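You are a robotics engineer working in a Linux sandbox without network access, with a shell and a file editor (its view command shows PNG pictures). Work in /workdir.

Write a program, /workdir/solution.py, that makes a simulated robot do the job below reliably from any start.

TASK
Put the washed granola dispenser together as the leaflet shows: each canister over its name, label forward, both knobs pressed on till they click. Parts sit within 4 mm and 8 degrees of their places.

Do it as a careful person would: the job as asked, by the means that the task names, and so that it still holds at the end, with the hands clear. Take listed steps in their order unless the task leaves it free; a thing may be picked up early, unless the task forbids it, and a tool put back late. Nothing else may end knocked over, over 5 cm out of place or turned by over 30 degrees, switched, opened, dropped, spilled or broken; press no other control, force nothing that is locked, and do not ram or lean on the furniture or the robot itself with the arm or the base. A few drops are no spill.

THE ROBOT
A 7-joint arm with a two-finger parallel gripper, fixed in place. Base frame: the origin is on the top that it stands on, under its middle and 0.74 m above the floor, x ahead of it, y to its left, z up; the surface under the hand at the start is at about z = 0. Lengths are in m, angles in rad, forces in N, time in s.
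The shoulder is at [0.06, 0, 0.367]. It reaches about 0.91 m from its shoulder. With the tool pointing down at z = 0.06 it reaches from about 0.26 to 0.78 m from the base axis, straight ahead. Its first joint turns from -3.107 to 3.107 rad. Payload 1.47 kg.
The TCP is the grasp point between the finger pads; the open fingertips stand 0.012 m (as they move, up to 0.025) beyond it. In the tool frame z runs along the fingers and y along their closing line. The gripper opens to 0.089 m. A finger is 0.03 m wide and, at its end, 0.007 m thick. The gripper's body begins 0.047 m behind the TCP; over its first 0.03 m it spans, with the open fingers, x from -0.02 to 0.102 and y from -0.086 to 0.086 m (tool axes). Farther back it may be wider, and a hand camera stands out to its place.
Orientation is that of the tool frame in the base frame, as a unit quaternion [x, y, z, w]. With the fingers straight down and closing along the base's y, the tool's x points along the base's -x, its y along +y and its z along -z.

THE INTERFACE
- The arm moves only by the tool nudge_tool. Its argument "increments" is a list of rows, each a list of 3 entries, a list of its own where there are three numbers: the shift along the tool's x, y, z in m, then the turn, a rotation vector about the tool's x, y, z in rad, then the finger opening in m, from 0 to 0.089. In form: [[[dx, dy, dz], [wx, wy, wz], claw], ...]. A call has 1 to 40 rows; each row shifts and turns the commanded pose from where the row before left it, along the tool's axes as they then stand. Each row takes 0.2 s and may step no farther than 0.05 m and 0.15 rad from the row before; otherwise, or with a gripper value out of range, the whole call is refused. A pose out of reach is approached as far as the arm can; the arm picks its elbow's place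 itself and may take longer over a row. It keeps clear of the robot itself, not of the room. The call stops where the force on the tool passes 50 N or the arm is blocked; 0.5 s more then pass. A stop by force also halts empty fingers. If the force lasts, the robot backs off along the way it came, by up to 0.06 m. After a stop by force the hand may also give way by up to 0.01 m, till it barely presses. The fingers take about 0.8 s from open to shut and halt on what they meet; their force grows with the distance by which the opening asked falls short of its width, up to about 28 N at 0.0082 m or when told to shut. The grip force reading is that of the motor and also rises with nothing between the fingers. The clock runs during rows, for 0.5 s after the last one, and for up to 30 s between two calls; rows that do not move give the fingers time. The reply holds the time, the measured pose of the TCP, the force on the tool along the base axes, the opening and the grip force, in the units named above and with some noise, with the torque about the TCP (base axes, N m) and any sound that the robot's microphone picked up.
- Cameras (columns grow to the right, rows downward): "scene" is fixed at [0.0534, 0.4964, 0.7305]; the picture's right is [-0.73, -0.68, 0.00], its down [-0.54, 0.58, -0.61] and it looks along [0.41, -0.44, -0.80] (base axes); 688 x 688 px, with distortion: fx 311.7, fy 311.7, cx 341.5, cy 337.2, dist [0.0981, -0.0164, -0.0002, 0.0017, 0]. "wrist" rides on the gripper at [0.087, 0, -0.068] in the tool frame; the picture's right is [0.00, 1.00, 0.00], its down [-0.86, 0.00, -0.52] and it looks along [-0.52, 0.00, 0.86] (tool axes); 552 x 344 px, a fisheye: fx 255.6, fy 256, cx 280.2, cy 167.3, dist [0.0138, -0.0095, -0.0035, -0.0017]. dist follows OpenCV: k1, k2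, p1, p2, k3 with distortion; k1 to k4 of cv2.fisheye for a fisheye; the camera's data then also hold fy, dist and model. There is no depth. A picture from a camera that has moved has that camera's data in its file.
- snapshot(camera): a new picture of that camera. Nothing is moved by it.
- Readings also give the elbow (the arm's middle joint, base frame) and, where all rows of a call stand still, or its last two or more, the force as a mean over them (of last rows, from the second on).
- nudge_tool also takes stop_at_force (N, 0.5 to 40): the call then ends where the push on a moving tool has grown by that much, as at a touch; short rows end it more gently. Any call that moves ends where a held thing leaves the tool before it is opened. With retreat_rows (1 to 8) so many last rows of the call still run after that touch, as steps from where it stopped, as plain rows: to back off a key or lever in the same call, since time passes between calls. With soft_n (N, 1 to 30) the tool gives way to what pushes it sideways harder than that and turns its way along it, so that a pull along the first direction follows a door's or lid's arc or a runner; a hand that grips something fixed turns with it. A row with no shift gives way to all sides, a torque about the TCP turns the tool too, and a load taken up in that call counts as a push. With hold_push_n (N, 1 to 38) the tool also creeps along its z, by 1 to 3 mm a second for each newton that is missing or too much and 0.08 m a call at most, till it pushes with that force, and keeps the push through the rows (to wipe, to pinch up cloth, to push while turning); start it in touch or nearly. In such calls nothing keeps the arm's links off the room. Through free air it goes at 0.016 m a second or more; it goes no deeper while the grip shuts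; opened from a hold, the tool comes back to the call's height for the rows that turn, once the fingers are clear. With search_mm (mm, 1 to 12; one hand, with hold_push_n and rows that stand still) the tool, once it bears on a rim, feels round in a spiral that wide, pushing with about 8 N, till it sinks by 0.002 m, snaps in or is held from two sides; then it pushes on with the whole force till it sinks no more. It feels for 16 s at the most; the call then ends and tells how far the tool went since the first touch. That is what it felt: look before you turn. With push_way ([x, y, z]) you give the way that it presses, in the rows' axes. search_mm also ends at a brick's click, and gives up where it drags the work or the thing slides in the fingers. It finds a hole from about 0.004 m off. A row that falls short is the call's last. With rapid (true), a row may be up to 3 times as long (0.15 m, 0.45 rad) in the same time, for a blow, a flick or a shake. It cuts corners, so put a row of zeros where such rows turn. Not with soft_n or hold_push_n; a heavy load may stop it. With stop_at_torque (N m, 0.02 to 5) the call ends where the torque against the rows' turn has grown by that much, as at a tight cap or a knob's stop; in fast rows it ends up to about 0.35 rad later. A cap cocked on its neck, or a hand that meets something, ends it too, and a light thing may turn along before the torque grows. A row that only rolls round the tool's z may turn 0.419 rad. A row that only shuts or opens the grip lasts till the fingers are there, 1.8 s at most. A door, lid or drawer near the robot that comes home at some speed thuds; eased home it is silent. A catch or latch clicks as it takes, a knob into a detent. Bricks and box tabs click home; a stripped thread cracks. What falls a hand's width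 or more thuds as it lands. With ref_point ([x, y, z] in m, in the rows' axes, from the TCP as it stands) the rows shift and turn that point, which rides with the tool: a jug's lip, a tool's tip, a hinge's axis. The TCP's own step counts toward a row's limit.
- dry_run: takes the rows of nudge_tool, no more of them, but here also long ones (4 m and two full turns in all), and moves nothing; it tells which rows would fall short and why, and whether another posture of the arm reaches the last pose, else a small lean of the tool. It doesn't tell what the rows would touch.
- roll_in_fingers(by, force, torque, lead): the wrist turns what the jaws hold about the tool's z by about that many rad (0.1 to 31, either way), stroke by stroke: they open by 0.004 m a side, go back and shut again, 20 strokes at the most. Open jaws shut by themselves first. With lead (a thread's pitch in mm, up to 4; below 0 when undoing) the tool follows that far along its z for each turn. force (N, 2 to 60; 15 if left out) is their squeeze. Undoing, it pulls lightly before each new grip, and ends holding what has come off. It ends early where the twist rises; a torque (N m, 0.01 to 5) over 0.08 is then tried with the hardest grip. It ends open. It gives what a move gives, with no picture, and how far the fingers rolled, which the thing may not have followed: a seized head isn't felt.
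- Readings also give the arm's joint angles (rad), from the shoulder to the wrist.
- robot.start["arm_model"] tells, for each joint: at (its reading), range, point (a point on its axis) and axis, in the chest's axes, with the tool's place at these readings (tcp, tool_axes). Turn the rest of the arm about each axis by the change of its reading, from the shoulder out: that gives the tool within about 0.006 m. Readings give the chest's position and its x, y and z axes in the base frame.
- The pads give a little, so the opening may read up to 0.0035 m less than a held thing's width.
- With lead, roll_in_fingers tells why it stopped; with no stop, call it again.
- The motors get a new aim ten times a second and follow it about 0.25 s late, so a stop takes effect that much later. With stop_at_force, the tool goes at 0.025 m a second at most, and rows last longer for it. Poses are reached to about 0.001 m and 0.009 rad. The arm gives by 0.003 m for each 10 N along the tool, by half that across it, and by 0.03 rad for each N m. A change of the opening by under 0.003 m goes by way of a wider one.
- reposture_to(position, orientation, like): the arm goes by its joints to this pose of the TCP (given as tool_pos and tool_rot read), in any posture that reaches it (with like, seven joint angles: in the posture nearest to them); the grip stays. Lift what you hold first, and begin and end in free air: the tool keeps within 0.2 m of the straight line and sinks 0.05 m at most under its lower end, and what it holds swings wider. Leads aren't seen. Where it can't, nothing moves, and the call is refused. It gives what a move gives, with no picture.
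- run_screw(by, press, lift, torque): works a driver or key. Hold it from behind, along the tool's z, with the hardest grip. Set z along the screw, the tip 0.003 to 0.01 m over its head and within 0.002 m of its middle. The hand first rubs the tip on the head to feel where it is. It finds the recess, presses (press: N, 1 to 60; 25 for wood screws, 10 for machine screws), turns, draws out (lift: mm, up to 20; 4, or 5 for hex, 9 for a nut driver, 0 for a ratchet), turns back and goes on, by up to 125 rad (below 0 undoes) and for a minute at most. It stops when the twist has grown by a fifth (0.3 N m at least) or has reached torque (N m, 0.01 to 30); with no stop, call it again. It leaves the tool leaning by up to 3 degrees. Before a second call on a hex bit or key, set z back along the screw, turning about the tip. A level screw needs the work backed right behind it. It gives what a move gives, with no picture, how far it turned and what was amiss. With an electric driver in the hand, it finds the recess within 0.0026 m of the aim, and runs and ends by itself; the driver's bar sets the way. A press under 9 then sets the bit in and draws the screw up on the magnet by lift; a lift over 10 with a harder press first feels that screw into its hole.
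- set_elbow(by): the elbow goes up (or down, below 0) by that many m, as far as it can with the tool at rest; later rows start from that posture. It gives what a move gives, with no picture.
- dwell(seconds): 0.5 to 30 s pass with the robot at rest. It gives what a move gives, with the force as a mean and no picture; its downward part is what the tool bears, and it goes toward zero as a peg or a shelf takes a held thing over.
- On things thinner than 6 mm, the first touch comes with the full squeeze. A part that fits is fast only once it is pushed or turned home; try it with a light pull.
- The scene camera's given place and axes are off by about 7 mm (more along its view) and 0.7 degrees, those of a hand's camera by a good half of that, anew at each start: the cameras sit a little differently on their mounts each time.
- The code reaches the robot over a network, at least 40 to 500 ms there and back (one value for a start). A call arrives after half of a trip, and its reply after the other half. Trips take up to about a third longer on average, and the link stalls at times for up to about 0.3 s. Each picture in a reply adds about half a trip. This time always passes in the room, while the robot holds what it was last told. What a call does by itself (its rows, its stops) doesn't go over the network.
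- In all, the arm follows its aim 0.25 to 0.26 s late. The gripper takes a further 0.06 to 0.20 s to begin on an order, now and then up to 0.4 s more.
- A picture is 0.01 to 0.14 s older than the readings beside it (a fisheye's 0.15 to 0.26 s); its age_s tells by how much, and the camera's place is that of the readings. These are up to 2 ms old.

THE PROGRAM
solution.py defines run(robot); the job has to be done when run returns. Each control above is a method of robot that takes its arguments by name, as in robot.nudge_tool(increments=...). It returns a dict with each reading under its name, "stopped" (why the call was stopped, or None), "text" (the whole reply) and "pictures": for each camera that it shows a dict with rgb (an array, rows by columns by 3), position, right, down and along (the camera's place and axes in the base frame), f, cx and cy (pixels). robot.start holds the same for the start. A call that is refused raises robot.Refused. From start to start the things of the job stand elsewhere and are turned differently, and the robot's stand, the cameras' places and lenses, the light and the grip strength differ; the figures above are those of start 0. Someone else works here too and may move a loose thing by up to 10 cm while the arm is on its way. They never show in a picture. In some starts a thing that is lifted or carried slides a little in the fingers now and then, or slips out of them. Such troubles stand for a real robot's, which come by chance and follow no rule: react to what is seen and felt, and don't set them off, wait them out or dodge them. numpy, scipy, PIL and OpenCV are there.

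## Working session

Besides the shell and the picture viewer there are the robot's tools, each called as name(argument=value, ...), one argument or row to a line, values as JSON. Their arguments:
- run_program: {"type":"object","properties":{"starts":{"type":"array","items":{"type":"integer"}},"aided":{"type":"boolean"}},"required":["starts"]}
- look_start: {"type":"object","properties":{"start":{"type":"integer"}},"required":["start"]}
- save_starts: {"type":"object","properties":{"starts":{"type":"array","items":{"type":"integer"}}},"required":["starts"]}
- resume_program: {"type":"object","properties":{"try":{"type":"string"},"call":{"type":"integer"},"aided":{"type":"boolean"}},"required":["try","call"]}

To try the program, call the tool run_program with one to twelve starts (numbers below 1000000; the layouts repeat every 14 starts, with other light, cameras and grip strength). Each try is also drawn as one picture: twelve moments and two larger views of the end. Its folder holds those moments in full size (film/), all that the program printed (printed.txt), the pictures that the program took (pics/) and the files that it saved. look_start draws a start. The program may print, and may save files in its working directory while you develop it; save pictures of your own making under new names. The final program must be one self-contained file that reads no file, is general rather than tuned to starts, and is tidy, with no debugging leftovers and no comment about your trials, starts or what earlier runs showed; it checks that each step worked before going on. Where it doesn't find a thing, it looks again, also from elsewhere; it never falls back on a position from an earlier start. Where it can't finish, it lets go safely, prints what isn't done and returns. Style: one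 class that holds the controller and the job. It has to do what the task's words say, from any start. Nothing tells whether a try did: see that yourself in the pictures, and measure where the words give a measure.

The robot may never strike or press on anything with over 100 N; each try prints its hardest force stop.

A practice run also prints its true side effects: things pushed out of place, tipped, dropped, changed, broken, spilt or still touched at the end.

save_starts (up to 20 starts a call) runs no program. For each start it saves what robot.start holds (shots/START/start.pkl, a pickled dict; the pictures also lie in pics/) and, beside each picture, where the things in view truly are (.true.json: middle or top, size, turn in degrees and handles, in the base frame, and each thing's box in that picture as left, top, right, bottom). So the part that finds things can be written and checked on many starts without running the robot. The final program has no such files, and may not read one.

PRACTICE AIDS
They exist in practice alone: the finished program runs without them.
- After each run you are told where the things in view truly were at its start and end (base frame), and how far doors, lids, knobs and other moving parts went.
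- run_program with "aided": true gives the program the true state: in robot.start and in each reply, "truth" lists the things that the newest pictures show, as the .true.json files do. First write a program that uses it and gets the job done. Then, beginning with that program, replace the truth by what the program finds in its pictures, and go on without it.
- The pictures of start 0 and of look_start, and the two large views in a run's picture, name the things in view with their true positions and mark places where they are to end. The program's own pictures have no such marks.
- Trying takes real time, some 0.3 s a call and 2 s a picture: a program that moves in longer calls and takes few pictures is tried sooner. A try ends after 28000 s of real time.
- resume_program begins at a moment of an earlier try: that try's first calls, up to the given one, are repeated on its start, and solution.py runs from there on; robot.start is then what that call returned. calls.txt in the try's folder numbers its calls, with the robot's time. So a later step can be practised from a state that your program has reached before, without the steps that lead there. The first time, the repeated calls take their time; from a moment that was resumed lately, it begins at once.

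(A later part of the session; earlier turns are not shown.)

```bash
cd /workdir; cat src/b_vision.py
```

```text
# ---------------------------------------------------------------- how the things look

def ring(half_x, half_y, z, corner=0.0, centre=(0, 0), steps=4):
    """Corners of a level rectangle in mm, rounded by the radius `corner`."""
    points = []
    for k, (sx, sy) in enumerate(((1, 1), (-1, 1), (-1, -1), (1, -1))):
        for angle in (k + np.linspace(0, 1, steps + 1 if corner else 1)) * np.pi / 2:
            points.append([centre[0] + sx * (half_x - corner) + corner * np.cos(angle),
                           centre[1] + sy * (half_y - corner) + corner * np.sin(angle), z])
    return np.array(points)


def square(half, z, corner=0.0):
    return ring(half, half, z, corner)


def disc(radius, z):
    return ring(radius, radius, z, radius, steps=6)


def block(*limits):
    return np.array(list(product(*np.reshape(limits, (3, 2)))), float)


def turned(points, axis, angle):
    return transform(pose(turn=axis * angle), points)


def walls(*levels, corner=0.0):
    """The four walls of a square tube with levels (inner half, outer half, height)."""
    points = np.vstack([outline for inner, outer, z in levels
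                        for outline in (square(inner, z), square(outer, z, corner))])
    wall = points[points[:, 0] > np.abs(points[:, 1]) - 1e-6]
    return [turned(wall, Z, k * np.pi / 2) for k in range(4)]


def upright(half_x, y, low, high):
    """Corners of a rectangle that faces the front."""
    return np.array([[-half_x, y, low], [half_x, y, low], [half_x, y, high], [-half_x, y, high]], float)


def planes_of(corners):
    return np.unique(ConvexHull(corners).equations.round(6), axis=0)


def stacked(solids):
    """The planes of convex solids as one array, and where each solid's planes begin."""
    return np.concatenate(solids), np.cumsum([0] + [len(planes) for planes in solids[:-1]])


def facing(model, eyes, chosen=slice(None)):
    """Which edge points can show as edges from eyes given in the thing's frame."""
    first, second = (eyes @ faces.T > (faces * model.points[chosen]).sum(axis=1)
                     for faces in model.faces[:, chosen])
    return (first ^ second) | (((first & second) | model.clear) & ~model.smooth[chosen])


def make_model(solids, marks=(), shade=(), colour=None, clear=False, spacing=3.0):
    """Edge points of a thing made of convex solids (given by their corners, in mm).

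    `marks` are printed outlines with the way they face, `shade` are solids that only hide,
    and `colour` names a colour and points that show it. A clear thing hides nothing."""
    lines = [(a, b, way, way) for outline, way in marks for a, b in zip(outline, np.roll(outline, 1, axis=0))]
    for corners in solids:
        hull = ConvexHull(corners)
        for k, neighbours in enumerate(hull.neighbors):
            for other in neighbours[neighbours > k]:
                if hull.equations[k, :3] @ hull.equations[other, :3] < 0.999:
                    a, b = hull.points[np.intersect1d(hull.simplices[k], hull.simplices[other])]
                    lines.append((a, b, hull.equations[k, :3], hull.equations[other, :3]))
    samples = [(a + (b - a) * (k + 0.5) / count, unit(b - a), first, second) for a, b, first, second in lines
               for count in [round(np.linalg.norm(b - a) / spacing + 0.05)] for k in range(count)]
    points, tangents, first, second = np.array(samples, float).transpose(1, 0, 2)
    bend = (first * second).sum(axis=1)
    printed, smooth = bend > 0.9995, (bend > 0.9) & (bend <= 0.9995)
    planes, starts = stacked([planes_of(corners) for corners in (*solids, *shade)])
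    out = unit(first + second)
    angles = np.linspace(0, 2 * np.pi, 16, endpoint=False)[:, None, None] + 0.1
    around = points + 0.3 * (np.cos(angles) * out + np.sin(angles) * np.cross(out, tangents))
    buried = (np.maximum.reduceat(around @ planes[:, :3].T + planes[:, 3], starts, axis=2) < 0).any(axis=2)
    share = buried.mean(axis=0)
    keep = printed | np.where(smooth, ~buried[0], (np.abs(share - 0.5) > 0.04) & (share < 0.9))
    model = SimpleNamespace(
        points=points[keep] * MM, tangents=tangents[keep], faces=np.stack([first, second])[:, keep],
        smooth=smooth[keep], clear=clear, corners=np.concatenate(solids) * MM,
        solids=[planes_of(corners * MM) for corners in (shade if clear else (*solids, *shade))], colour=colour)
    random = np.random.default_rng(0)
    shows = facing(model, unit(random.normal(size=(100, 3)) + Z)).mean(axis=0)
    model.order = np.argsort(random.random(len(shows)) / (shows + 0.02))
    return model


def prism(*outlines):
    return np.vstack(outlines)


def stand_model():
    solids = [prism(ring(144.3, 72.9, 0.6, 8), ring(144.3, 72.9, 10.9, 8))]
    marks, shade = [], [block(-17, 17, 35, 66, 0, 122), block(-98, 98, 32, 52, 106, 122)]
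    for x in (-CUP_X / MM, CUP_X / MM):
        cup = [*walls((31.2, 33.3, 101.3), (31.2, 33.3, 134.8)), *walls((26, 31.2, 101.3), (26, 31.2, 113.8)),
               block(-16, 16, 31.2, 33.3, 134.8, 158.6)]
        solids += [corners + (x, CUP_Y / MM, 0) for corners in cup]
        shade.append(block(x - 45, x + 45, -53.5, 38.4, 10, 13))
        marks += [(ring(45.1, 46.2, 13.3, centre=(x, -7.6)), Z), (upright(30, -35.6, 101.8, 127.4) + X * x, -Y)]
        marks += [(ring(36, 2, 13.3, centre=(x, 12 * k - 43.6)), Z) for k in range(7)]
    return make_model(solids, marks, shade, spacing=5)


def housing_model():
    inner, outer, top = 26.15, 28.9, 50.1
    solids = [block(side * inner, side * outer, -outer, outer, 0, top) for side in (-1, 1)]
    for wall in ((inner, outer), (-inner, -outer)):
        solids.append(block(-inner, inner, *wall, 0, 21))
        for side in (-1, 1):
            solids.append(block(side * 4.6, side * inner, *wall, 21, 37.6))
            solids.append(prism(block(side * 4.6, side * inner, *wall, 37.6, 37.6),
                                block(side * 8, side * inner, *wall, top, top)))
    return make_model(solids)


def wheel_model():
    vanes = [turned(block(4, 21.9, -23.9, 23.9, -0.8, 0.8), Y, k * np.pi / 3) for k in range(6)]
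    shaft, hub = (turned(prism(disc(radius, front), disc(radius, back)), X, -np.pi / 2)
                  for radius, front, back in ((3.5, -49.3, 29.5), (6, -23.9, 23.9)))
    return make_model([*vanes, shaft], shade=[hub], colour=("red", ring(8, 16, 0)))


MODELS = {
    "stand": stand_model(),
    "table": make_model([block(-650, 650, -348, 348, -20, 0)], spacing=12),
    "leaflet": make_model([np.array([[x, y, z] for x in (-210, 210) for y, z in ((0, 0), (142, 264), (142, 260))])],
                          spacing=12),
    "spout": make_model([*walls((24.4, 28.85, 28.5), (24.4, 28.85, 38.4), corner=3),
                         *walls((14.4, 16.3, 0), (24.4, 25.4, 28.5), corner=1)], colour=("dark", square(17, 30))),
    "housing": housing_model(),
    "wheel": wheel_model(),
    "knob": make_model([prism(disc(17.45, 0.5), *[disc(14.45 + 3 * np.cos(bend), 18.6 + 3 * np.sin(bend))
                                                  for bend in np.linspace(0, np.pi / 2, 5)])],
                       [(disc(11.2, 21.8), Z)], colour=("dark", disc(14, 10)), spacing=2.5),
    "canister": make_model([prism(square(51.75, 48.6, 7), square(51.75, 135.3, 7)),
                            prism(square(51.75, 48.6, 7), square(26, 12.4, 2)),
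                            prism(square(31.85, 0), square(31.85, 12.6))],
                           [(upright(40, -52.3, 70.2, 115.1), -Y), (square(49.6, 135.3, 5), Z)],
                           colour=("label", upright(28, -52, 78, 107)), clear=True, spacing=5),
    "lid": make_model([prism(square(52.85, 7.5, 8.8), square(52.85, 10.4, 8.8)),
                       prism(square(48.4, 0, 6.8), square(48.4, 7.5, 6.8)), prism(disc(11.1, 10.4), disc(11.1, 30.4))],
                      colour=("dark", square(32, 8))),
}


# In how many turns a thing looks nearly the same, and the score that it mostly gets when it is there.
LOOK_ALIKE = {"stand": 2, "housing": 4, "wheel": 2, "canister": 4}
USUAL_SCORE = {"table": 0.5, "stand": 0.75, "leaflet": 0.5,
               "spout": 0.55, "housing": 0.65, "wheel": 0.7, "knob": 0.68, "canister": 0.52, "lid": 0.72}


def middle_of(kind):
    return np.zeros(3) if kind == "wheel" else Z * MODELS[kind].corners[:, 2].max() / 2


def resting(kind, *turns):
    """A pose in which a part lies on the table, its middle over the origin; turns are in degrees."""
    place = np.eye(4)
    for axis, degrees in turns:
        place = pose(turn=axis * np.radians(degrees)) @ place
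    low = transform(place, MODELS[kind].corners)[:, 2].min()
    return shifted(place, -transform(place, middle_of(kind)) * (1, 1, 0) - Z * low * (bool(turns) or kind == "wheel"))


# The ways in which each part can lie: the upright one first.
RESTS = {kind: [resting(kind)] + [resting(kind, *turns) for turns in others] for kind, others in {
    "table": [], "stand": [], "leaflet": [],
    "wheel": [[(X, -70.6)]],
    "spout": [[(Y, 66.2)], [(Y, 180)]],
    "housing": [[(X, 90)], [(Y, 90)], [(X, 180)]],
    "knob": [[(Y, 90)], [(Y, 180)]],
    "canister": [[(Z, 90 * k), (X, 90)] for k in range(4)] + [[(X, 180)]],
    "lid": [[(X, 154.4)], [(Z, 45), (X, 161.5)], [(X, 180)]]}.items()}


# ---------------------------------------------------------------- pictures

FIELD = 1.03
DIRECTIONS = 8


def camera_pose(picture):
    return pose_from_axes(picture["position"], unit(picture["right"]), unit(picture["down"]), unit(picture["along"]))


def contrast_weight(contrast):
    """From 0 for grain to 1 for a clear edge; `contrast` is the relative change for each pixel."""
    contrast = np.maximum(contrast - 0.008, 0)
    return contrast / (contrast + 0.02)


def edge_maps(rgb):
    """For each direction, how near each pixel is to an edge that runs square to it."""
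    image = np.log(cv2.GaussianBlur(rgb, (0, 0), 0.8) + 20)
    dx, dy = (cv2.Sobel(image, cv2.CV_32F, *order, scale=1 / 8) for order in ((1, 0), (0, 1)))
    angles = np.arange(DIRECTIONS) * np.pi / DIRECTIONS
    slopes = [np.sqrt(((dx * float(np.cos(a)) + dy * float(np.sin(a))) ** 2).mean(axis=2)) for a in angles]
    maps = []
    for k, angle in enumerate(angles):
        line = np.zeros((3, 3), np.uint8)
        column, row = round(np.cos(angle)), round(np.sin(angle))
        line[1 + row, 1 + column] = line[1 - row, 1 - column] = 1
        crest = slopes[k] >= cv2.dilate(slopes[k], line)
        thin = crest * contrast_weight(slopes[k] - 1.3 * slopes[k - DIRECTIONS // 2])
        maps.append(np.max([share * cv2.dilate(thin, cv2.getStructuringElement(cv2.MORPH_ELLIPSE, (size, size)))
                            for size, share in ((1, 1), (3, 0.9), (5, 0.65), (7, 0.3))], axis=0))
    return (255 * np.array(maps)).astype(np.uint8)


def make_view(picture, tool, opening, mount_error):
    rgb = picture["rgb"].astype(np.float32)
    hand = np.concatenate([finger_boxes(opening), palm_boxes(opening)[:4]]) + np.array([[-1.5], [1.5]]) * MM
    return SimpleNamespace(
        rgb=rgb, edges=edge_maps(rgb), given=camera_pose(picture), camera=camera_pose(picture) @ mount_error,
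        focal=(float(picture["f"]), float(picture["fy"])), dist=[float(k) for k in picture["dist"]],
        centre=(float(picture["cx"]), float(picture["cy"])), tool=tool, hand=box_solids(hand))


def box_solids(solids):
    return [np.column_stack([np.vstack([np.eye(3), -np.eye(3)]), np.concatenate([-high, low])])
            for low, high in solids]


def pixels_of(view, x, y, z):
    """Columns and rows of points in the camera's frame, and whether they are in the picture."""
    radius = np.sqrt(x * x + y * y) + 1e-9
    angle = np.minimum(np.arctan2(radius, z), 1.3)
    squared, (k1, k2, k3, k4) = angle * angle, view.dist[:4]
    scale = angle * (1 + squared * (k1 + squared * (k2 + squared * (k3 + squared * k4)))) / radius
    column, row = x * scale * view.focal[0] + view.centre[0], y * scale * view.focal[1] + view.centre[1]
    height, width = view.rgb.shape[:2]
    return column, row, (angle < FIELD) & (column > 4) & (column < width - 5) & (row > 4) & (row < height - 5)


def project(view, points):
    column, row, inside = pixels_of(view, *transform(inverse(view.camera), points).T)
    return np.stack([column, row], axis=-1), inside


def hidden(points, eye, place, solids):
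    """Which points are hidden from the eye by convex solids that stand at a pose."""
    if not len(solids) or not len(points):
        return np.zeros(len(points), bool)
    planes, starts = stacked(solids)
    points, eye = transform(inverse(place), points), transform(inverse(place), eye)
    outside = points @ planes[:, :3].T + planes[:, 3] + 0.15 * MM
    rate = unit(eye - points) @ planes[:, :3].T + 1e-12
    reach = -outside / rate
    enter = np.maximum(np.maximum.reduceat(np.where(rate < 0, reach, -np.inf), starts, axis=1), 0)
    leave = np.minimum.reduceat(np.where(rate > 0, reach, np.inf), starts, axis=1)
    return ((leave > enter) & (enter < np.linalg.norm(eye - points, axis=1, keepdims=True))).any(axis=1)


def in_sight(view, points, others):
    """Which points the picture shows, past the hand, the robot's foot and other things."""
    seen = project(view, points)[1]
    screens = [(view.tool, view.hand), (np.eye(4), box_solids(PEDESTAL))]
    for place, solids in screens + [(thing.pose, MODELS[thing.kind].solids) for thing in others]:
        seen[seen] = ~hidden(points[seen], view.camera[:3, 3], place, solids)
    return seen


def visible_edges(view, kind, place, others):
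    """Indices of the edge points of a thing that a picture shows."""
    model, eye = MODELS[kind], view.camera[:3, 3]
    chosen = np.flatnonzero(facing(model, transform(inverse(place), eye)))
    points = transform(place, model.points[chosen])
    clear = (points[:, 2] > -0.002) & ~hidden(points, eye, place, model.solids)
    return chosen[clear][in_sight(view, points[clear], others)]


def edge_scores(view, kind, places, chosen):
    """For many poses: the summed evidence of the chosen edge points, and how many could show."""
    model = MODELS[kind]
    local = (inverse(view.camera).astype(np.float32)[:3] @ places).transpose(1, 0, 2)
    x, y, z = local @ np.vstack([model.points[chosen].T, np.ones(len(chosen))]).astype(np.float32)
    dx, dy, dz = local[..., :3] @ model.tangents[chosen].T.astype(np.float32)
    column, row, inside = pixels_of(view, x, y, z)
    distance = np.sqrt(x * x + y * y + z * z)
    receding = (dz + (x * dx + y * dy + z * dz) / distance) / (z + distance + 1e-6)
    direction = np.arctan2(dx - x * receding, y * receding - dy) * (DIRECTIONS / np.pi) + (DIRECTIONS + 0.5)
    height, width = view.rgb.shape[:2]
    index = ((direction.astype(np.int32) % DIRECTIONS * height + (row + 0.5).astype(np.int32)) * width
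             + (column + 0.5).astype(np.int32))
    shown = inside & facing(model, -(local[..., :3] * local[..., 3:]).sum(axis=0), chosen)
    return (view.edges.take(index, mode="clip") * shown).sum(axis=1) / 255, shown.sum(axis=1)


def nearest_edges(view, pixels, normals, reach):
    """How far along each normal the likeliest edge lies, in pixels, and its weight."""
    steps = np.arange(-reach - 2.5, reach + 2.6, 0.25)
    profile = 0
    for side in (-1, 0, 1):
        grid = pixels[:, None] + steps[:, None] * normals[:, None] + side * (normals[:, None, ::-1] * (1, -1))
        profile = profile + cv2.remap(view.rgb, grid.astype(np.float32), None, cv2.INTER_CUBIC) / 3
    slope = 4 * np.sqrt((gaussian_filter1d(profile, 2.5, axis=1, order=1) ** 2).mean(axis=2))
    weight = contrast_weight(slope / (profile.mean(axis=2) + 20))
    crest = (slope > np.roll(slope, 1, axis=1)) & (slope >= np.roll(slope, -1, axis=1)) & (np.abs(steps) <= reach)
    best = np.clip((crest * weight * np.exp(-(steps / reach) ** 2)).argmax(axis=1), 1, len(steps) - 2)
    each = np.arange(len(best))
    before, top, after = (slope[each, best + k] for k in (-1, 0, 1))
    fraction = np.clip(0.5 * (before - after) / np.minimum(before - 2 * top + after, -1e-9), -0.5, 0.5)
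    return steps[best] + 0.25 * fraction, weight[each, best] * crest[each, best]


def freedom(axes, shifts, turns, pivot):
    """Likely small motions, as twists: shifts along and turns about the columns of `axes` through a pivot."""
    axes = np.asarray(axes)[:3, :3].T
    return np.vstack([np.hstack([np.reshape(shifts, (-1, 1)) * axes, np.zeros((3, 3))]),
                      np.reshape(turns, (-1, 1)) * np.hstack([np.cross(pivot, axes), axes])])


CAMERA_PLAY = freedom(np.eye(3), [0.005] * 3, [0.008] * 3, np.zeros(3))


def twisted(twists):
    """The motions (4 x 4) of twists."""
    generators = generators_of(twists)
    motion = term = np.eye(4)
    for k in range(1, 10):
        term = term @ generators / k
        motion = motion + term
    return motion


def refine(views, things, freedoms, others=(), camera_freedom=None, reaches=(3, 2.5, 2, 1.5, 1.5)):
    """Moves things within their freedoms till their edges meet those in the pictures.

    Each thing gets its new pose, a score from 0 to 1 and the number of its edge points that
    were in sight. With `camera_freedom` the camera's seat is fitted too, and its change returned."""
    bases = [*freedoms, np.zeros((6, 6)) if camera_freedom is None else camera_freedom]
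    starts, cameras = [thing.pose for thing in things], [view.camera for view in views]
    amounts = np.zeros((len(bases), 6))
    for turn, reach in enumerate(reaches):
        if turn in (0, 2):
            chosen = [[visible_edges(view, thing.kind, thing.pose, [t for t in (*things, *others) if t is not thing])
                       for view in views] for thing in things]
        rows, offsets, weights = [np.zeros((0, amounts.size))], [[]], [[]]
        for k, thing in enumerate(things):
            model, evidence = MODELS[thing.kind], 0
            for view, indices in zip(views, chosen[k]):
                if len(indices) < 4:
                    continue
                points = transform(thing.pose, model.points[indices])
                pixels = project(view, points)[0]
                slopes = np.stack([project(view, points + 1e-5 * axis)[0] - pixels for axis in np.eye(3)], 2) / 1e-5
                along = (slopes @ (model.tangents[indices] @ thing.pose[:3, :3].T)[..., None])[..., 0]
                normals = unit(along[:, ::-1] * (1, -1))
                offset, weight = nearest_edges(view, pixels, normals, reach)
                pull = (normals[:, None] @ slopes)[:, 0]
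                row = np.zeros((len(indices), len(bases), 6))
                row[:, k] = np.hstack([pull, np.cross(points, pull)]) @ bases[k].T
                pull, points = pull @ view.camera[:3, :3], transform(inverse(view.camera), points)
                row[:, -1] = -np.hstack([pull, np.cross(points, pull)]) @ bases[-1].T
                rows.append(row.reshape(len(row), -1))
                offsets.append(offset)
                weights.append(weight)
                evidence += (weight * np.exp(-0.5 * offset ** 2)).sum()
            thing.seen = sum(len(indices) for indices in chosen[k])
            thing.score = evidence / (thing.seen + 10)
        rows, offsets, weights = np.concatenate(rows), np.concatenate(offsets), np.concatenate(weights)
        step = np.zeros(amounts.size)
        for _ in range(4):
            trust = weights / (1 + ((offsets - rows @ step) / (0.3 * reach)) ** 2)
            step = np.linalg.solve(rows.T * trust @ rows + np.eye(amounts.size),
                                   rows.T @ (trust * offsets) - amounts.ravel())
        amounts += step.reshape(amounts.shape)
        motions = [twisted(amount @ basis) for amount, basis in zip(amounts, bases)]
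        for thing, start, motion in zip(things, starts, motions):
            thing.pose = motion @ start
        for view, camera in zip(views, cameras):
            view.camera = camera @ motions[-1]
    return motions[-1]


def colours_at(views, points, others):
    """Mean log colour (red, green, blue) at points, over the pictures that show them, near ones first."""
    total, weight = np.zeros(3), 1e-9
    for view in views:
        seen = points[in_sight(view, points, others)]
        if len(seen):
            pixels = project(view, seen)[0]
            column, row = np.rint(pixels).astype(int).T
            area = cv2.contourArea(cv2.convexHull(pixels.astype(np.float32)))
            total, weight = total + area * np.log(view.rgb[row, column] + 10).mean(axis=0), weight + area
    return total / weight


def tint(views, thing, others):
    """How clearly, from 0 to 1, a thing shows the colour that it should."""
    name, points = MODELS[thing.kind].colour
    red, green, blue = colours_at(views, transform(thing.pose, points * MM), others)
    if name == "dark":
        around = transform(pose(thing.pose[:3, 3] * (1, 1, 0)), disc(1.9 * size_of(thing.kind) / MM, 0) * MM)
        clear = (colours_at(views, around, others)[1] - green - 0.3) / 0.4
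    else:
        clear = (red - green - 0.2) / 0.3 if name == "red" else (green - blue) / 0.2
    return float(np.clip(clear, 0, 1))


def sift(views, kind, places, stages, sight=None, order=None):
    """Sifts poses by their edges in stages of (edge points used, poses kept), and gives the best first.

    `sight` tells for each picture which of the poses it shows, `order` which edge points to use."""
    places, kept, first = np.asarray(places, np.float32), np.arange(len(places)), 0
    evidence, shown = np.zeros(len(places)), np.zeros(len(places))
    for count, keep in stages:
        for k, view in enumerate(views):
            chosen = (MODELS[kind].order if order is None else order[k])[first:count]
            batch = kept if sight is None else kept[sight[k][kept]]
            for part in np.array_split(batch, len(batch) * len(chosen) // 16000 + 1):
                found, tried = edge_scores(view, kind, places[part], chosen)
                evidence[part] += found
                shown[part] += tried
        kept, first = kept[np.argsort(-evidence[kept] / (shown[kept] + 0.25 * count + 1e-3))[:keep]], count
    return kept


def new_thing(kind, place):
    return SimpleNamespace(kind=kind, pose=place, score=0.0, seen=0, moves=0)


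def size_of(kind):
    return np.linalg.norm(MODELS[kind].points - middle_of(kind), axis=1).mean()


def on_table(place, shift=0.004, turn=0.08, lift=0.0, tilt=0.0):
    return freedom(np.eye(3), (shift, shift, lift), (tilt, tilt, turn), place[:3, 3])


def likeness(thing):
    """About 1 for a thing that is there, under 0.6 for one that is not."""
    return thing.score / USUAL_SCORE[thing.kind]


def search_near(views, thing, basis, counts, others):
    """Moves a thing to the best of a grid of poses: `counts` steps each way along each twist of `basis`."""
    amounts = np.array(list(product(*[range(-count, count + 1) for count in counts])))
    amounts = amounts[np.argsort(np.abs(amounts).sum(axis=1), kind="stable")]
    places = twisted(amounts @ basis) @ thing.pose
    shuffle = np.random.default_rng(0).permutation
    order = [shuffle(visible_edges(view, thing.kind, thing.pose, others)) for view in views]
    thing.pose = places[sift(views, thing.kind, places, ((50, len(places) // 8 + 20), (400, 1)), order=order)[0]]


def fit_on_table(views, kind, place, step, others):
    """Fits a thing from a rough pose, in each of the turns in which it looks nearly the same."""
    rough, variants = new_thing(kind, place), []
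    search_near(views, rough, on_table(place, step / 3, step / 3 / size_of(kind)),
                (3, 3, 0, 0, 0, 0 if kind == "knob" and abs(place[2, 2]) > 0.999 else 3), others)
    for spin in spins(LOOK_ALIKE.get(kind, 1))[:LOOK_ALIKE.get(kind, 1) // SYMMETRY[kind] or 1]:
        thing = new_thing(kind, rough.pose @ spin)
        loose = 0.0 if abs(place[2, 2]) > 0.999 else 1.0
        refine(views, [thing], [on_table(thing.pose, lift=0.001 * loose, tilt=0.03 * loose)], others,
               reaches=(2.5, 2, 1.5))
        if MODELS[kind].colour:
            thing.score *= 0.5 + 0.5 * tint(views, thing, others)
        variants.append(thing)
    return max(variants, key=lambda thing: thing.score)


def find(views, kind, cells, step, others, rests=None, yaws=None, tries=4):
    """The likeliest things of a kind that lie over the given table points, best first."""
    radius, turns = size_of(kind), []
    for rest in rests or RESTS[kind][:1]:
        low, high = yaws or (0, 2 * np.pi / (SYMMETRY[kind] if abs(rest[2, 2]) > 0.999 else 1))
        count = int((high - low) * radius / (1.3 * step)) + 1
        turns += [pose(turn=Z * yaw) @ rest for yaw in np.linspace(low, high, count, endpoint=False)]
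    sight = np.array([in_sight(view, cells + Z * (0.015 + middle_of(kind)[2]), others) for view in views])
    cells, sight, left = cells[sight.any(axis=0)], sight[:, sight.any(axis=0)], [np.zeros((0, 4, 4))]
    for turn in turns if len(cells) else ():
        places = shifted(np.tile(turn.astype(np.float32), (len(cells), 1, 1)), cells)
        left.append(places[sift(views, kind, places, ((20, len(cells) // 12 + 50), (80, 60)), sight)])
    left, found = np.concatenate(left).astype(float), []
    middles = left[:, :3, :3] @ middle_of(kind) + left[:, :3, 3]
    order = sift(views, kind, left, ((400, len(left)),), [in_sight(view, middles + Z * 0.015, others) for view in views])
    while len(order) and len(found) < tries:
        found.append(fit_on_table(views, kind, left[order[0]], step, others))
        order = order[np.linalg.norm(middles[order] - middles[order[0]], axis=1) > max(0.6 * radius, 0.015)]
    return sorted(found, key=lambda thing: -thing.score)


def calibrate(views, stand, others):
    """Fits the stand and the camera's true seat on the hand to the pictures, and gives that seat's error."""
    corners, sightings = box_points(HULLS["stand"][:3], 1), []
    for view in views:
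        seen = new_thing("stand", stand.pose)
        search_near([view], seen, on_table(seen.pose, 0.0025, 0.015, lift=0.005), (6, 6, 3, 0, 0, 2), others)
        refine([view], [seen], [on_table(seen.pose, lift=0.004, tilt=0.01)], others)
        if seen.score > 0.5 and seen.seen > 400:
            sightings.append((view.camera, transform(inverse(view.camera) @ seen.pose, corners)))

    def gaps(amounts):
        error, place = twisted(amounts[:6] @ CAMERA_PLAY), twisted(amounts[6:] @ on_table(stand.pose)) @ stand.pose
        misses = [transform(camera @ error, points) - transform(place, corners) for camera, points in sightings]
        return np.concatenate([np.ravel(misses) / 0.004, amounts])

    best = least_squares(gaps, np.zeros(12), loss="soft_l1").x
    stand.pose = twisted(best[6:] @ on_table(stand.pose)) @ stand.pose
    for view in views:
        view.camera = view.camera @ twisted(best[:6] @ CAMERA_PLAY)
    refine(views, [stand], [on_table(stand.pose)], others, CAMERA_PLAY, reaches=(3, 3, 2.5, 2, 1.5, 1.5))
    return inverse(views[0].given) @ views[0].camera


def redness(views, points, others):
    red, green, _ = colours_at(views, points, others)
    return red - green


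def table_grid(place, half_x, half_y, step):
    """Points on the table round a pose."""
    xs, ys = (np.arange(-half, half + step / 2, step) for half in (half_x, half_y))
    grid = np.stack(np.meshgrid(xs, ys, [0.0]), axis=-1).reshape(-1, 3)
    return transform(pose(place[:3, 3] * (1, 1, 0), Z * yaw_of(place)), grid)
```

```bash
cd /workdir; sed -n 1,420p src/c_job.py
```

```text
# ---------------------------------------------------------------- the controller and the job

class Assembler:
    """Finds the stand and the parts, and fits the parts in the leaflet's order.

    A step that goes wrong raises RuntimeError; the job then takes stock and tries again."""

    def __init__(self, robot):
        self.robot = robot
        self.reading = robot.start
        self.arm = arm_from(robot.start)
        self.opening = FULL_OPENING
        self.mount = inverse(self.tool) @ camera_pose(robot.start["pictures"]["wrist"])
        self.mount_error = np.eye(4)
        self.random = np.random.default_rng(0)
        self.unexplored_height = HULLS["leaflet"][..., 2].max()
        self.table = self.stand = self.held = None
        self.things = []
        self.fitted = {}
        self.red_side = None
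        self.clicked = False
        self.lost_at = []
        self.mirages = []
        self.tried_grasps = []

    # ---- moving

    @property
    def tool(self):
        return pose(self.reading["tool_pos"], Rotation.from_quat(self.reading["tool_rot"]).as_rotvec())

    @property
    def joints(self):
        return np.array(self.reading["joint angles"])

    def heed(self, reading):
        """Keeps a reply, and checks that a held part is still there. False if the call was stopped."""
        self.reading = reading
        self.clicked |= bool(re.search(r"heard:.*(snap|click)", reading["text"]))
        if self.held and "left the tool" in str(reading["stopped"]):
            self.reading = self.robot.nudge_tool(increments=[[[0, 0, 0], [0, 0, 0], 0]] * 3)
        if self.held and self.reading["opening"] < 0.4 * self.held.site.width:
            lost, self.held = self.held, None
            self.forget(lost, self.tool)
            raise RuntimeError(f"the {lost.kind} slipped out of the fingers")
        return not reading["stopped"]

    def send(self, rows, **options):
        return all(self.heed(self.robot.nudge_tool(increments=rows[first:first + 40], **options))
                   for first in range(0, len(rows), 40))

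    def move(self, target, step=0.02, touch=None):
        """Goes straight to a pose; with `touch` (N) it ends at a contact. False if stopped."""
        start = self.tool
        shift, turn = target[:3, 3] - start[:3, 3], turn_of(inverse(start) @ target)
        count = int(max(np.linalg.norm(shift) / step, np.linalg.norm(turn) / min(0.12, 8 * step))) + 1
        rows = []
        for k in range(count):
            axes = (start @ pose(turn=turn * k / count))[:3, :3]
            rows.append([(shift @ axes / count).tolist(), (turn / count).tolist(), self.opening])
        return self.send(rows, **({"stop_at_force": touch} if touch else {}))

    def feel_way(self, target, step=0.004):
        """Goes to a pose where things are close; False if something is in the way."""
        return self.move(target, step, touch=4) or self.move(target, 0.001, touch=4)

    def settle(self, target):
        """Takes out what is left of the error after a move through free air."""
        for _ in range(4):
            distance, angle = gap_between(self.tool, target)
            if distance < 0.0004 and angle < 0.004:
                break
            self.move(target, 0.004)

    def grip(self, opening):
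        self.opening = float(np.clip(opening, 0, FULL_OPENING))
        self.send([[[0, 0, 0], [0, 0, 0], self.opening]] * 3)

    def travel(self, route, target):
        """Goes through postures to a pose: by the joints in the open, and feeling its way where things are close."""
        if route is None:
            raise RuntimeError("there is no clear way")
        legs = list(zip(route, route[1:]))
        while legs:
            path = np.linspace(*legs.pop(0), 9)
            tools, room = self.room_along(path)
            places, tight = tools[:, :3, 3], room.min() < 0.012
            if (np.linalg.norm(places[4] - (places[0] + places[8]) / 2) > (0.002 if tight else 0.035)
                    or tight and np.linalg.norm(places[8] - places[0]) > 0.05):
                legs = [(path[0], path[4]), (path[4], path[8])] + legs
                continue
            tool = tools[-1] if legs else target
            try:
                arrived = self.feel_way(tool) if tight else self.heed(self.robot.reposture_to(
                    position=tool[:3, 3].tolist(), like=path[-1].tolist(),
                    orientation=Rotation.from_matrix(tool[:3, :3]).as_quat().tolist()))
            except self.robot.Refused:
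                arrived = all(self.move(step) for step in (*tools[2:-1:2], tool))
            if not arrived or gap_between(self.tool, tool)[0] > 0.015:
                raise RuntimeError("the arm was stopped on its way")

    # ---- planning

    def clearance(self, joints, tools, opening, load=None, spare_fingers=(), spare_load=(), absent=()):
        """For each posture, the room beyond the least allowed around the arm, the hand and a load.

        `load` is (kind, pose or poses in the tool's frame). The fingers or the load may touch the table
        and the things in `spare_fingers` or `spare_load`; the things in `absent` are not there."""
        centres, radii = arm_spheres(self.arm, joints)
        palm, fingers = (transform_each(tools, points) for points in hand_points(round(opening, 3)))
        bodies = [(centres, radii + 0.008, ()), (palm, 0.006, ()), (fingers, 0.001, spare_fingers)]
        if load:
            bodies.append((transform_each(tools @ load[1], HULL_POINTS[load[0]]), 0.003, spare_load))
        things = [new_thing("pedestal", np.eye(4))] + without(self.things, self.held, *absent)
        corners = [transform(thing.pose, HULL_CORNERS[thing.kind]) for thing in things]
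        low, high = np.array([(points.min(axis=0), points.max(axis=0)) for points in corners]).transpose(1, 0, 2)
        room = np.full(len(tools), OPEN_ROOM)
        for points, margin, spared in bodies:
            x, y, z = np.ascontiguousarray(points.transpose(2, 0, 1))
            column = np.hypot(x - self.arm.points[0, 0], y - self.arm.points[0, 1]) - BASE_COLUMN_RADIUS
            distance = np.minimum(np.maximum(column, z - 0.44), z - self.unexplored_height + (0.02 if spared else 0))
            if self.table:
                distance = np.minimum(distance, TABLE_HALF_Y - (points - self.table.pose[:3, 3]) @ self.table.pose[:3, 1])
            reach = np.max(margin) + OPEN_ROOM
            nears = np.all([(along.min(axis=1) < high[:, k, None] + reach) & (along.max(axis=1) > low[:, k, None] - reach)
                            for k, along in enumerate((x, y, z))], axis=0)
            for thing, near in zip(things, nears):
                if near.any() and without([thing], *spared):
                    distance[near] = np.minimum(distance[near], distance_to_boxes(points[near], thing.pose, HULLS[thing.kind]))
            room = np.minimum(room, (distance - margin).min(axis=1))
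        return room

    def room_along(self, joints):
        """The tool's poses at some postures, and the room around the robot and what it holds."""
        tools, load = forward(self.arm, joints)[0], self.held and (self.held.kind, self.held.in_hand)
        return tools, self.clearance(joints, tools, max(self.opening, self.reading["opening"]), load)

    def climb_out(self, posture):
        """Postures that lead step by step from a tight place up into the open."""
        steps = [posture]
        for size in np.geomspace(0.03, 0.12, 12):
            tries = steps[-1] + size * self.random.normal(size=(80, 7)) * (0.5, 0.5, 0, 0.7, 1, 1, 1)
            tools, room = self.room_along(tries)
            merit = room + 0.4 * tools[:, 2, 3] - 0.003 * posture_cost(self.arm, tries)
            steps.append(tries[(merit - (joint_room(self.arm, tries).min(axis=1) < 0.07)).argmax()])
        return steps[1:]

    def route_to(self, goal):
        """Postures that lead to the posture `goal`: a short way with room to spare, or None."""
        def penalty(first, second):
            path = np.linspace(first, second, int(np.abs(second - first).max() / 0.04) + 3)
            for postures in (path[3::6], path)[len(path) < 12:]:
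                tools, room = self.room_along(postures)
                from_ends = np.linalg.norm(tools[:, None, :3, 3] - ends[:, :3, 3], axis=2)
                wanted = np.minimum((end_room - 0.004 + 0.2 * from_ends).min(axis=1), OPEN_ROOM)
                if (room < np.minimum(wanted - 0.1 * from_ends.min(axis=1), 0.008)).any():
                    return np.inf
            overhang = -self.table_margin((tools @ self.held.in_hand)[:, :3, 3]).min() if self.held else -1
            return 150 * max((wanted - room).max(), 0) + 20 * max(overhang + 0.03, 0)

        pair = np.array([self.joints, goal])
        ends, end_room = self.room_along(pair)
        if penalty(*pair) < 0.2:
            return list(pair)
        steps = [Z * 0.04, Z * 0.1, Z * 0.2, Z * 0.3]
        lifted = [shifted(end, step) for end in ends for step in (*steps, -0.06 * end[:3, 2], -0.12 * end[:3, 2])]
        lifted, reached = solve_joints(self.arm, np.array(lifted), np.repeat(pair, len(lifted) // 2, axis=0))
        high = [(turn, shoulder, 0, elbow, 0, elbow - shoulder, roll) for turn in np.linspace(*pair[:, 0], 3)
                for roll in pair[:, 6] for shoulder, elbow in ((-0.5, 1.9), (-0.1, 1.5))]
        shares = np.clip(self.random.uniform(-0.3, 1.3, (400, 1)), 0, 1)
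        scatter = self.random.normal(size=(400, 7)) * (0.3, 0.35, 0, 0.3, 0.3, 0.4, 0.2) - (0, 0.35, 0, 0.1, 0, 0, 0)
        nodes = np.vstack([lifted[reached], high, pair[0] + shares * (pair[1] - pair[0]) + scatter])
        tools, room = self.room_along(nodes)
        usable = ((room > 0.015) & (joint_room(self.arm, nodes).min(axis=1) > 0.1) & (nodes[:, 3] > 0.4)
                  & (nodes[:, 3] < max(*pair[:, 3], 2.3)) & (tools[:, 2, 2] < ends[:, 2, 2].max() + 0.3))
        nodes = np.vstack([pair, *[self.climb_out(end) for end in pair[end_room < 0.02]], nodes[usable][:120]])
        lengths = 0.4 + np.linalg.norm((nodes[:, None] - nodes) * (1, 1.5, 1, 1, 0.5, 0.5, 0.2), axis=2)
        checked, failures = np.zeros(lengths.shape, bool), np.zeros(len(nodes))
        for _ in range(1500):
            before, order = dijkstra(lengths, indices=1, return_predecessors=True)[1], [0]
            if before[0] < 0:
                break
            while order[-1] != 1:
                order.append(before[order[-1]])
            open_legs = [(a, b) for a, b in zip(order, order[1:]) if not checked[a, b]]
            if not open_legs:
                return list(nodes[order])
            a, b = max(open_legs, key=lambda leg: failures[list(leg)].sum())
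            lengths[a, b] = lengths[b, a] = lengths[a, b] + penalty(nodes[a], nodes[b])
            checked[a, b] = checked[b, a] = True
            failures[[a, b]] += np.isinf(lengths[a, b])
        return None

    def rate_paths(self, paths, opening, load=None, **spared):
        """Costs of short tool paths (candidates x points x 4 x 4) and the postures at their ends.

        Each begins at the work and leads away from it; the load counts from its second point on."""
        joints, good = solve_joints(self.arm, paths[:, 0])
        cost, room = np.zeros(len(paths)), np.full(len(paths), np.inf)
        for k in range(paths.shape[1]):
            if k and good.any():
                onward, reached = solve_joints(self.arm, paths[good, k], joints[good], rounds=10)
                reached &= np.abs(onward - joints[good]).max(axis=1) < 0.7
                joints[good] = onward
                good[good] = reached
            if not good.any():
                break
            carried = (load[0], np.broadcast_to(load[1], (len(paths), 4, 4))[good]) if load and k else None
            cost = np.maximum(cost, posture_cost(self.arm, joints))
            room[good] = np.minimum(room[good], self.clearance(joints[good], paths[good, k], opening, carried, **spared))
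            good &= room > 0
        return np.where(good, cost + 1.5 * np.clip(1 - room / 0.012, 0, 1) ** 2, np.inf), joints

    def plan_look(self, point, distance, slants, avoid):
        """The easiest pose and posture in which the hand camera faces a point, away from other viewpoints."""
        cameras, cost = [], []
        for slant in slants:
            for bearing, roll in product(spins(8 if slant else 1), spins(8)):
                turn = bearing @ pose(turn=X * (np.pi + slant)) @ roll
                cameras.append(shifted(turn, point - distance * turn[:3, 2]))
                cost.append(3 * abs(slant - slants[0]))
        cameras = np.array(cameras)
        tools = cameras @ inverse(self.mount)
        rated, joints = self.rate_paths(tools[:, None], self.opening)
        cost = (cost + rated + 0.25 * np.abs(joints - self.joints).sum(axis=1) + 2 * (1 + tools[:, 2, 2])
                + 3 * (self.clearance(joints, tools, self.opening) < OPEN_ROOM) + 3 * np.maximum(np.abs(joints[:, 0]) - 1.4, 0))
        for view in avoid:
            apart = np.linalg.norm(cameras[:, :3, 3] - view.camera[:3, 3], axis=1)
            cost += 8 * np.maximum(1 - apart / (0.6 * distance), 0)
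        best = cost.argmin()
        return SimpleNamespace(cost=cost[best], tool=tools[best], joints=joints[best])

    def rate_table_work(self, thing, tools, in_hand, site):
        """For tool poses that take a part or set it down: the cost and the best ways out, empty and loaded."""
        closing, back = tools[:, :3, 1], -tools[:, :3, 2]
        up = unit(Z - closing * closing[:, 2:])
        level = unit(back - up * (back * up).sum(axis=1, keepdims=True))
        outward = unit((tools[:, :3, 3] - self.arm.points[0]) * (1, 1, 0))
        around = [self.stand, *self.fitted.values()] if thing is not self.held and self.on_stand(thing) else []
        spared = dict(spare_fingers=[thing], spare_load=[thing, *around], absent=[thing] if thing is self.held else [])
        opening, in_hand = min(site.width + SLACK, FULL_OPENING), np.broadcast_to(in_hand, tools.shape)
        plans = [SimpleNamespace(cost=cost) for cost in self.rate_paths(tools[:, None], opening, **spared)[0]]
        for name, rise, ways in (("empty", up, [up, back] if site.on_rim else [up, back, level]),
                                 ("loaded", Z, [Z, back, level, outward])):
            best = [SimpleNamespace(cost=np.inf, joints=self.joints) for _ in tools]
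            for length, (way, extra) in product((0.06, 0.04), zip(ways, (0, 0.05, 0.6, 0.6))):
                extra += length < 0.06
                live = np.flatnonzero([np.isfinite(plan.cost) and found.cost > plan.cost + extra + 0.4
                                       for plan, found in zip(plans, best)])
                if len(live):
                    load = (thing.kind, in_hand[live]) if name == "loaded" else None
                    paths = way_out(tools, rise, way, length)[live]
                    costs, postures = self.rate_paths(paths, site.width if load else opening, load, **spared)
                    for k, cost, path, joints in zip(live, costs + extra, paths, postures):
                        if cost < best[k].cost:
                            best[k] = SimpleNamespace(cost=cost, path=path, joints=joints)
            for plan, found in zip(plans, best):
                plan.cost = max(plan.cost, found.cost)
                setattr(plan, name, found)
        return plans

    def plan_grasp(self, thing, floors_at, grasp_cost, onward_cost):
        """The cheapest way to take a part, counting what is to be done with it; None if there is none."""
        best, height = SimpleNamespace(cost=np.inf), self.level_at(thing)
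        for site in GRIP_SITES[thing.kind]:
            options = [(cost + grasp_cost(site.unroll @ grasp), place @ grasp, inverse(grasp))
                       for place in thing.pose @ np.array(spins(SYMMETRY[thing.kind]))
                       for grasp, cost in grasps_at(site, [*floors_at(site), level_under(place, height)])]
            options, onward = sorted(options, key=lambda option: option[0]), {}
            while options and options[0][0] < best.cost:
                (costs, tools, in_hands), options = map(np.array, zip(*options[:60])), options[60:]
                plans = self.rate_table_work(thing, tools, in_hands, site)
                for plan, cost, tool, in_hand in zip(plans, costs, tools, in_hands):
                    plan.cost += cost + sum(np.abs((tool - tried) * (1, 1, 1, 20)).max() < 0.3 for tried in self.tried_grasps)
                    plan.site, plan.in_hand = site, in_hand
                for plan in sorted(plans, key=lambda plan: plan.cost):
                    if plan.cost < best.cost:
                        key = plan.in_hand.tobytes()
                        if key not in onward:
                            onward[key] = onward_cost(plan.in_hand, site)
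                        plan.cost += onward[key]
                        best = min(best, plan, key=lambda plan: plan.cost)
        return best if np.isfinite(best.cost) else None

    def plan_fit(self, kind, side, in_hand, site, absent=()):
        """The best way to bring a held part to its seat: its cost, the symmetry used, the hover pose."""
        seat, turns = self.seat(kind, side), np.array(spins(SYMMETRY[kind])) @ site.unroll
        tools = seat @ turns @ inverse(in_hand)
        first = self.release_height(kind, tools[0], site.width) + 0.002
        paths = np.stack([shifted(tools, seat[:3, 2] * (first + d)) for d in (0, 0.03, HOVER[kind])], axis=1)
        stack = [self.stand] + [part for (_, at), part in self.fitted.items() if at == side]
        inside = [self.fitted["housing", side]] if kind == "wheel" else []
        cost, joints = self.rate_paths(paths, site.width + RELEASE, (kind, in_hand),
                                       spare_fingers=inside, spare_load=stack, absent=absent)
        if kind == "knob":
            cost += 2 * np.abs(tools[:, 2, 1]) + (1 + tools[:, 2, 2])
        best = cost.argmin()
        return SimpleNamespace(cost=cost[best], spin=turns[best], hover=paths[best, -1], joints=joints[best])

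    def plan_take_and_fit(self, thing, side):
        return self.plan_grasp(thing, lambda site: site.floors, lambda grasp: fitting_cost(thing.kind, grasp),
                               lambda in_hand, site: self.plan_fit(thing.kind, side, in_hand, site, [thing]).cost)

    def free_spots(self, thing):
        """A few places on the table, with their costs, where a part has room and is easy to take again."""
        cells = table_grid(self.table.pose, TABLE_HALF_X, TABLE_HALF_Y, 0.02)
        size = np.linalg.norm(HULL_POINTS[thing.kind][:, :2], axis=1).max()
        room = np.minimum(self.table_margin(cells), distance_to_boxes(cells + Z * 0.07, np.eye(4), PEDESTAL)) - 0.03
        for other in without(self.things, thing):
            tall = any(transform(part.pose, HULL_CORNERS[part.kind])[:, 2].max() > 0.07 for part in (thing, other))
            room = np.minimum(room, distance_to_boxes(cells + Z * 0.03, other.pose, HULLS[other.kind]) - 0.03 * tall)
        if thing.kind == "canister":
            room = np.minimum(room, distance_to_boxes(cells, self.stand.pose, KNOB_ROOM))
        radius = np.linalg.norm(cells, axis=1)
        cost = (3 * np.clip(1 - (room - size) / 0.06, 0, 2) ** 2 + 15 * np.maximum(np.abs(radius - 0.48) - 0.1, 0)
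                + 2 * np.linalg.norm(cells - thing.pose[:3, 3], axis=1))
        cost[(room < size) | (np.linalg.norm((cells - thing.pose[:3, 3])[:, :2], axis=1) < 0.04 * thing.moves)] = np.inf
        spots = []
        while len(spots) < 4 and np.isfinite(cost.min()):
            spots.append((cells[cost.argmin()], cost.min()))
            cost[np.linalg.norm(cells - spots[-1][0], axis=1) < 0.07] = np.inf
        return spots

    def plan_put(self, thing, rest, in_hand, site, spots):
        """The best way to set a held part down so that it lies like `rest`."""
        if not spots:
            return SimpleNamespace(cost=np.inf)
        places = np.array([shifted(spin @ rest, spot) for spot, _ in spots for spin in spins(12)])
        plans = self.rate_table_work(thing, places @ inverse(in_hand), in_hand, site)
        for plan, place, extra in zip(plans, places, np.repeat([extra for _, extra in spots], 12)):
            plan.cost += extra + 0.1 * np.abs(plan.loaded.joints - self.joints).sum()
            plan.cost += 1 - place[:3, 1] @ self.stand.pose[:3, 1] if thing.kind == "wheel" else 0
            plan.place = place
        return min(plans, key=lambda plan: plan.cost)

    def plan_move(self, thing):
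        """A way to take a part so that it can be set down in the open, upright or nearer to it."""
        spots = self.free_spots(thing)
        for rest in sorted(RESTS[thing.kind], key=lambda rest: -rest[2, 2]):
            if rest[2, 2] > min(thing.pose[2, 2] + 0.3, 0.99):
                plan = self.plan_grasp(thing, lambda site: [level_under(rest)], lambda grasp: 1 + (rest @ grasp)[2, 2],
                                       lambda in_hand, site: self.plan_put(thing, rest, in_hand, site, spots).cost)
                if plan:
                    return plan
        return None

    # ---- what is known

    def loose(self):
        return [thing for thing in without(self.things, *self.fitted.values()) if thing.kind in STEPS]

    def missing(self):
        return [kind for kind in STEPS if sum(thing.kind == kind for thing in self.things) < 2]

    def forget(self, thing, last_place):
        self.things = without(self.things, thing)
        self.lost_at.append(last_place[:3, 3] * (1, 1, 0))

    def table_margin(self, points):
        """How far inside the table's edge points lie."""
        return ((TABLE_HALF_X, TABLE_HALF_Y) - np.abs(transform(inverse(self.table.pose), points)[:, :2])).min(axis=1)

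    def on_stand(self, thing):
        return transform(thing.pose, HULL_POINTS[thing.kind])[:, 2].min() > 0.07

    def level_at(self, thing):
        """The height of what the fingers would meet beside a part."""
        lowest = transform(thing.pose, MODELS[thing.kind].corners)[:, 2].min()
        return CUP_RIM if self.on_stand(thing) else max(lowest, 0.0)

    def seat(self, kind, side):
        """Where a part is to end; its z points back along the way in."""
        support = self.fitted.get((SUPPORTS.get(kind), side))
        if support:
            return support.pose @ inverse(SEATS[support.kind]) @ SEATS[kind]
        return self.stand.pose @ pose((side * CUP_X, CUP_Y, 0)) @ SEATS[kind]

    @staticmethod
    def release_height(kind, tool, width):
        """How far over its seat a part is let go: the fingers on a spout end at the cup's rim."""
        if kind != "spout":
            return 0.0
        return max(CUP_RIM + 0.001 - transform(tool, box_points(finger_boxes(width), 0.05))[:, 2].min(), 0.0)

    # ---- looking

    def look(self):
        self.heed(self.robot.dwell(seconds=0.5))
        picture = self.robot.snapshot(camera="wrist")["pictures"]["wrist"]
        return make_view(picture, self.tool, self.reading["opening"], self.mount_error)

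    def look_at(self, point, distance, slants=(0, 0.3, 0.6), avoid=()):
        """A list with a new picture of a point, or an empty one if the camera can't get there."""
        plan = self.plan_look(point, distance, slants, avoid)
        route = self.route_to(plan.joints) if np.isfinite(plan.cost) else None
        if route is None:
            return []
        self.travel(route, plan.tool)
        return [self.look()]

    def find_stand(self):
        """Looks all round from high up till the stand is seen, and gives the pictures."""
        cells = table_grid(np.eye(4), 0.85, 0.85, 0.008)
        cells = cells[np.abs(np.linalg.norm(cells, axis=1) - 0.55) < 0.3]
        place, views, guesses = self.tool[:3, 3], [], []
        self.move(shifted(self.tool, Z * max(0.36 - place[2], 0)))
        for swing in (0, -0.5, 0.5):
            bearing = np.arctan2(place[1], place[0]) + swing
            above = np.array([0.4 * np.cos(bearing), 0.4 * np.sin(bearing), 0.41])
            self.move(shifted(self.tool, above - self.tool[:3, 3]))
            for angle in np.array([3, 1, -1, -3]) * np.copysign(np.pi / 4, self.joints[6]):
                self.move(self.tool @ pose(turn=Z * (angle - self.joints[6])))
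                views.append(self.look())
                guesses += find(views[-1:], "stand", cells, 0.008, [], tries=2)
            stand = max(guesses, key=lambda guess: guess.score * min(guess.seen, 1000), default=None)
            if stand and likeness(stand) > 0.7:
                self.mount_error = calibrate(views, stand, [])
                self.stand = fit_on_table(views, "stand", stand.pose, 0.003, [])
```

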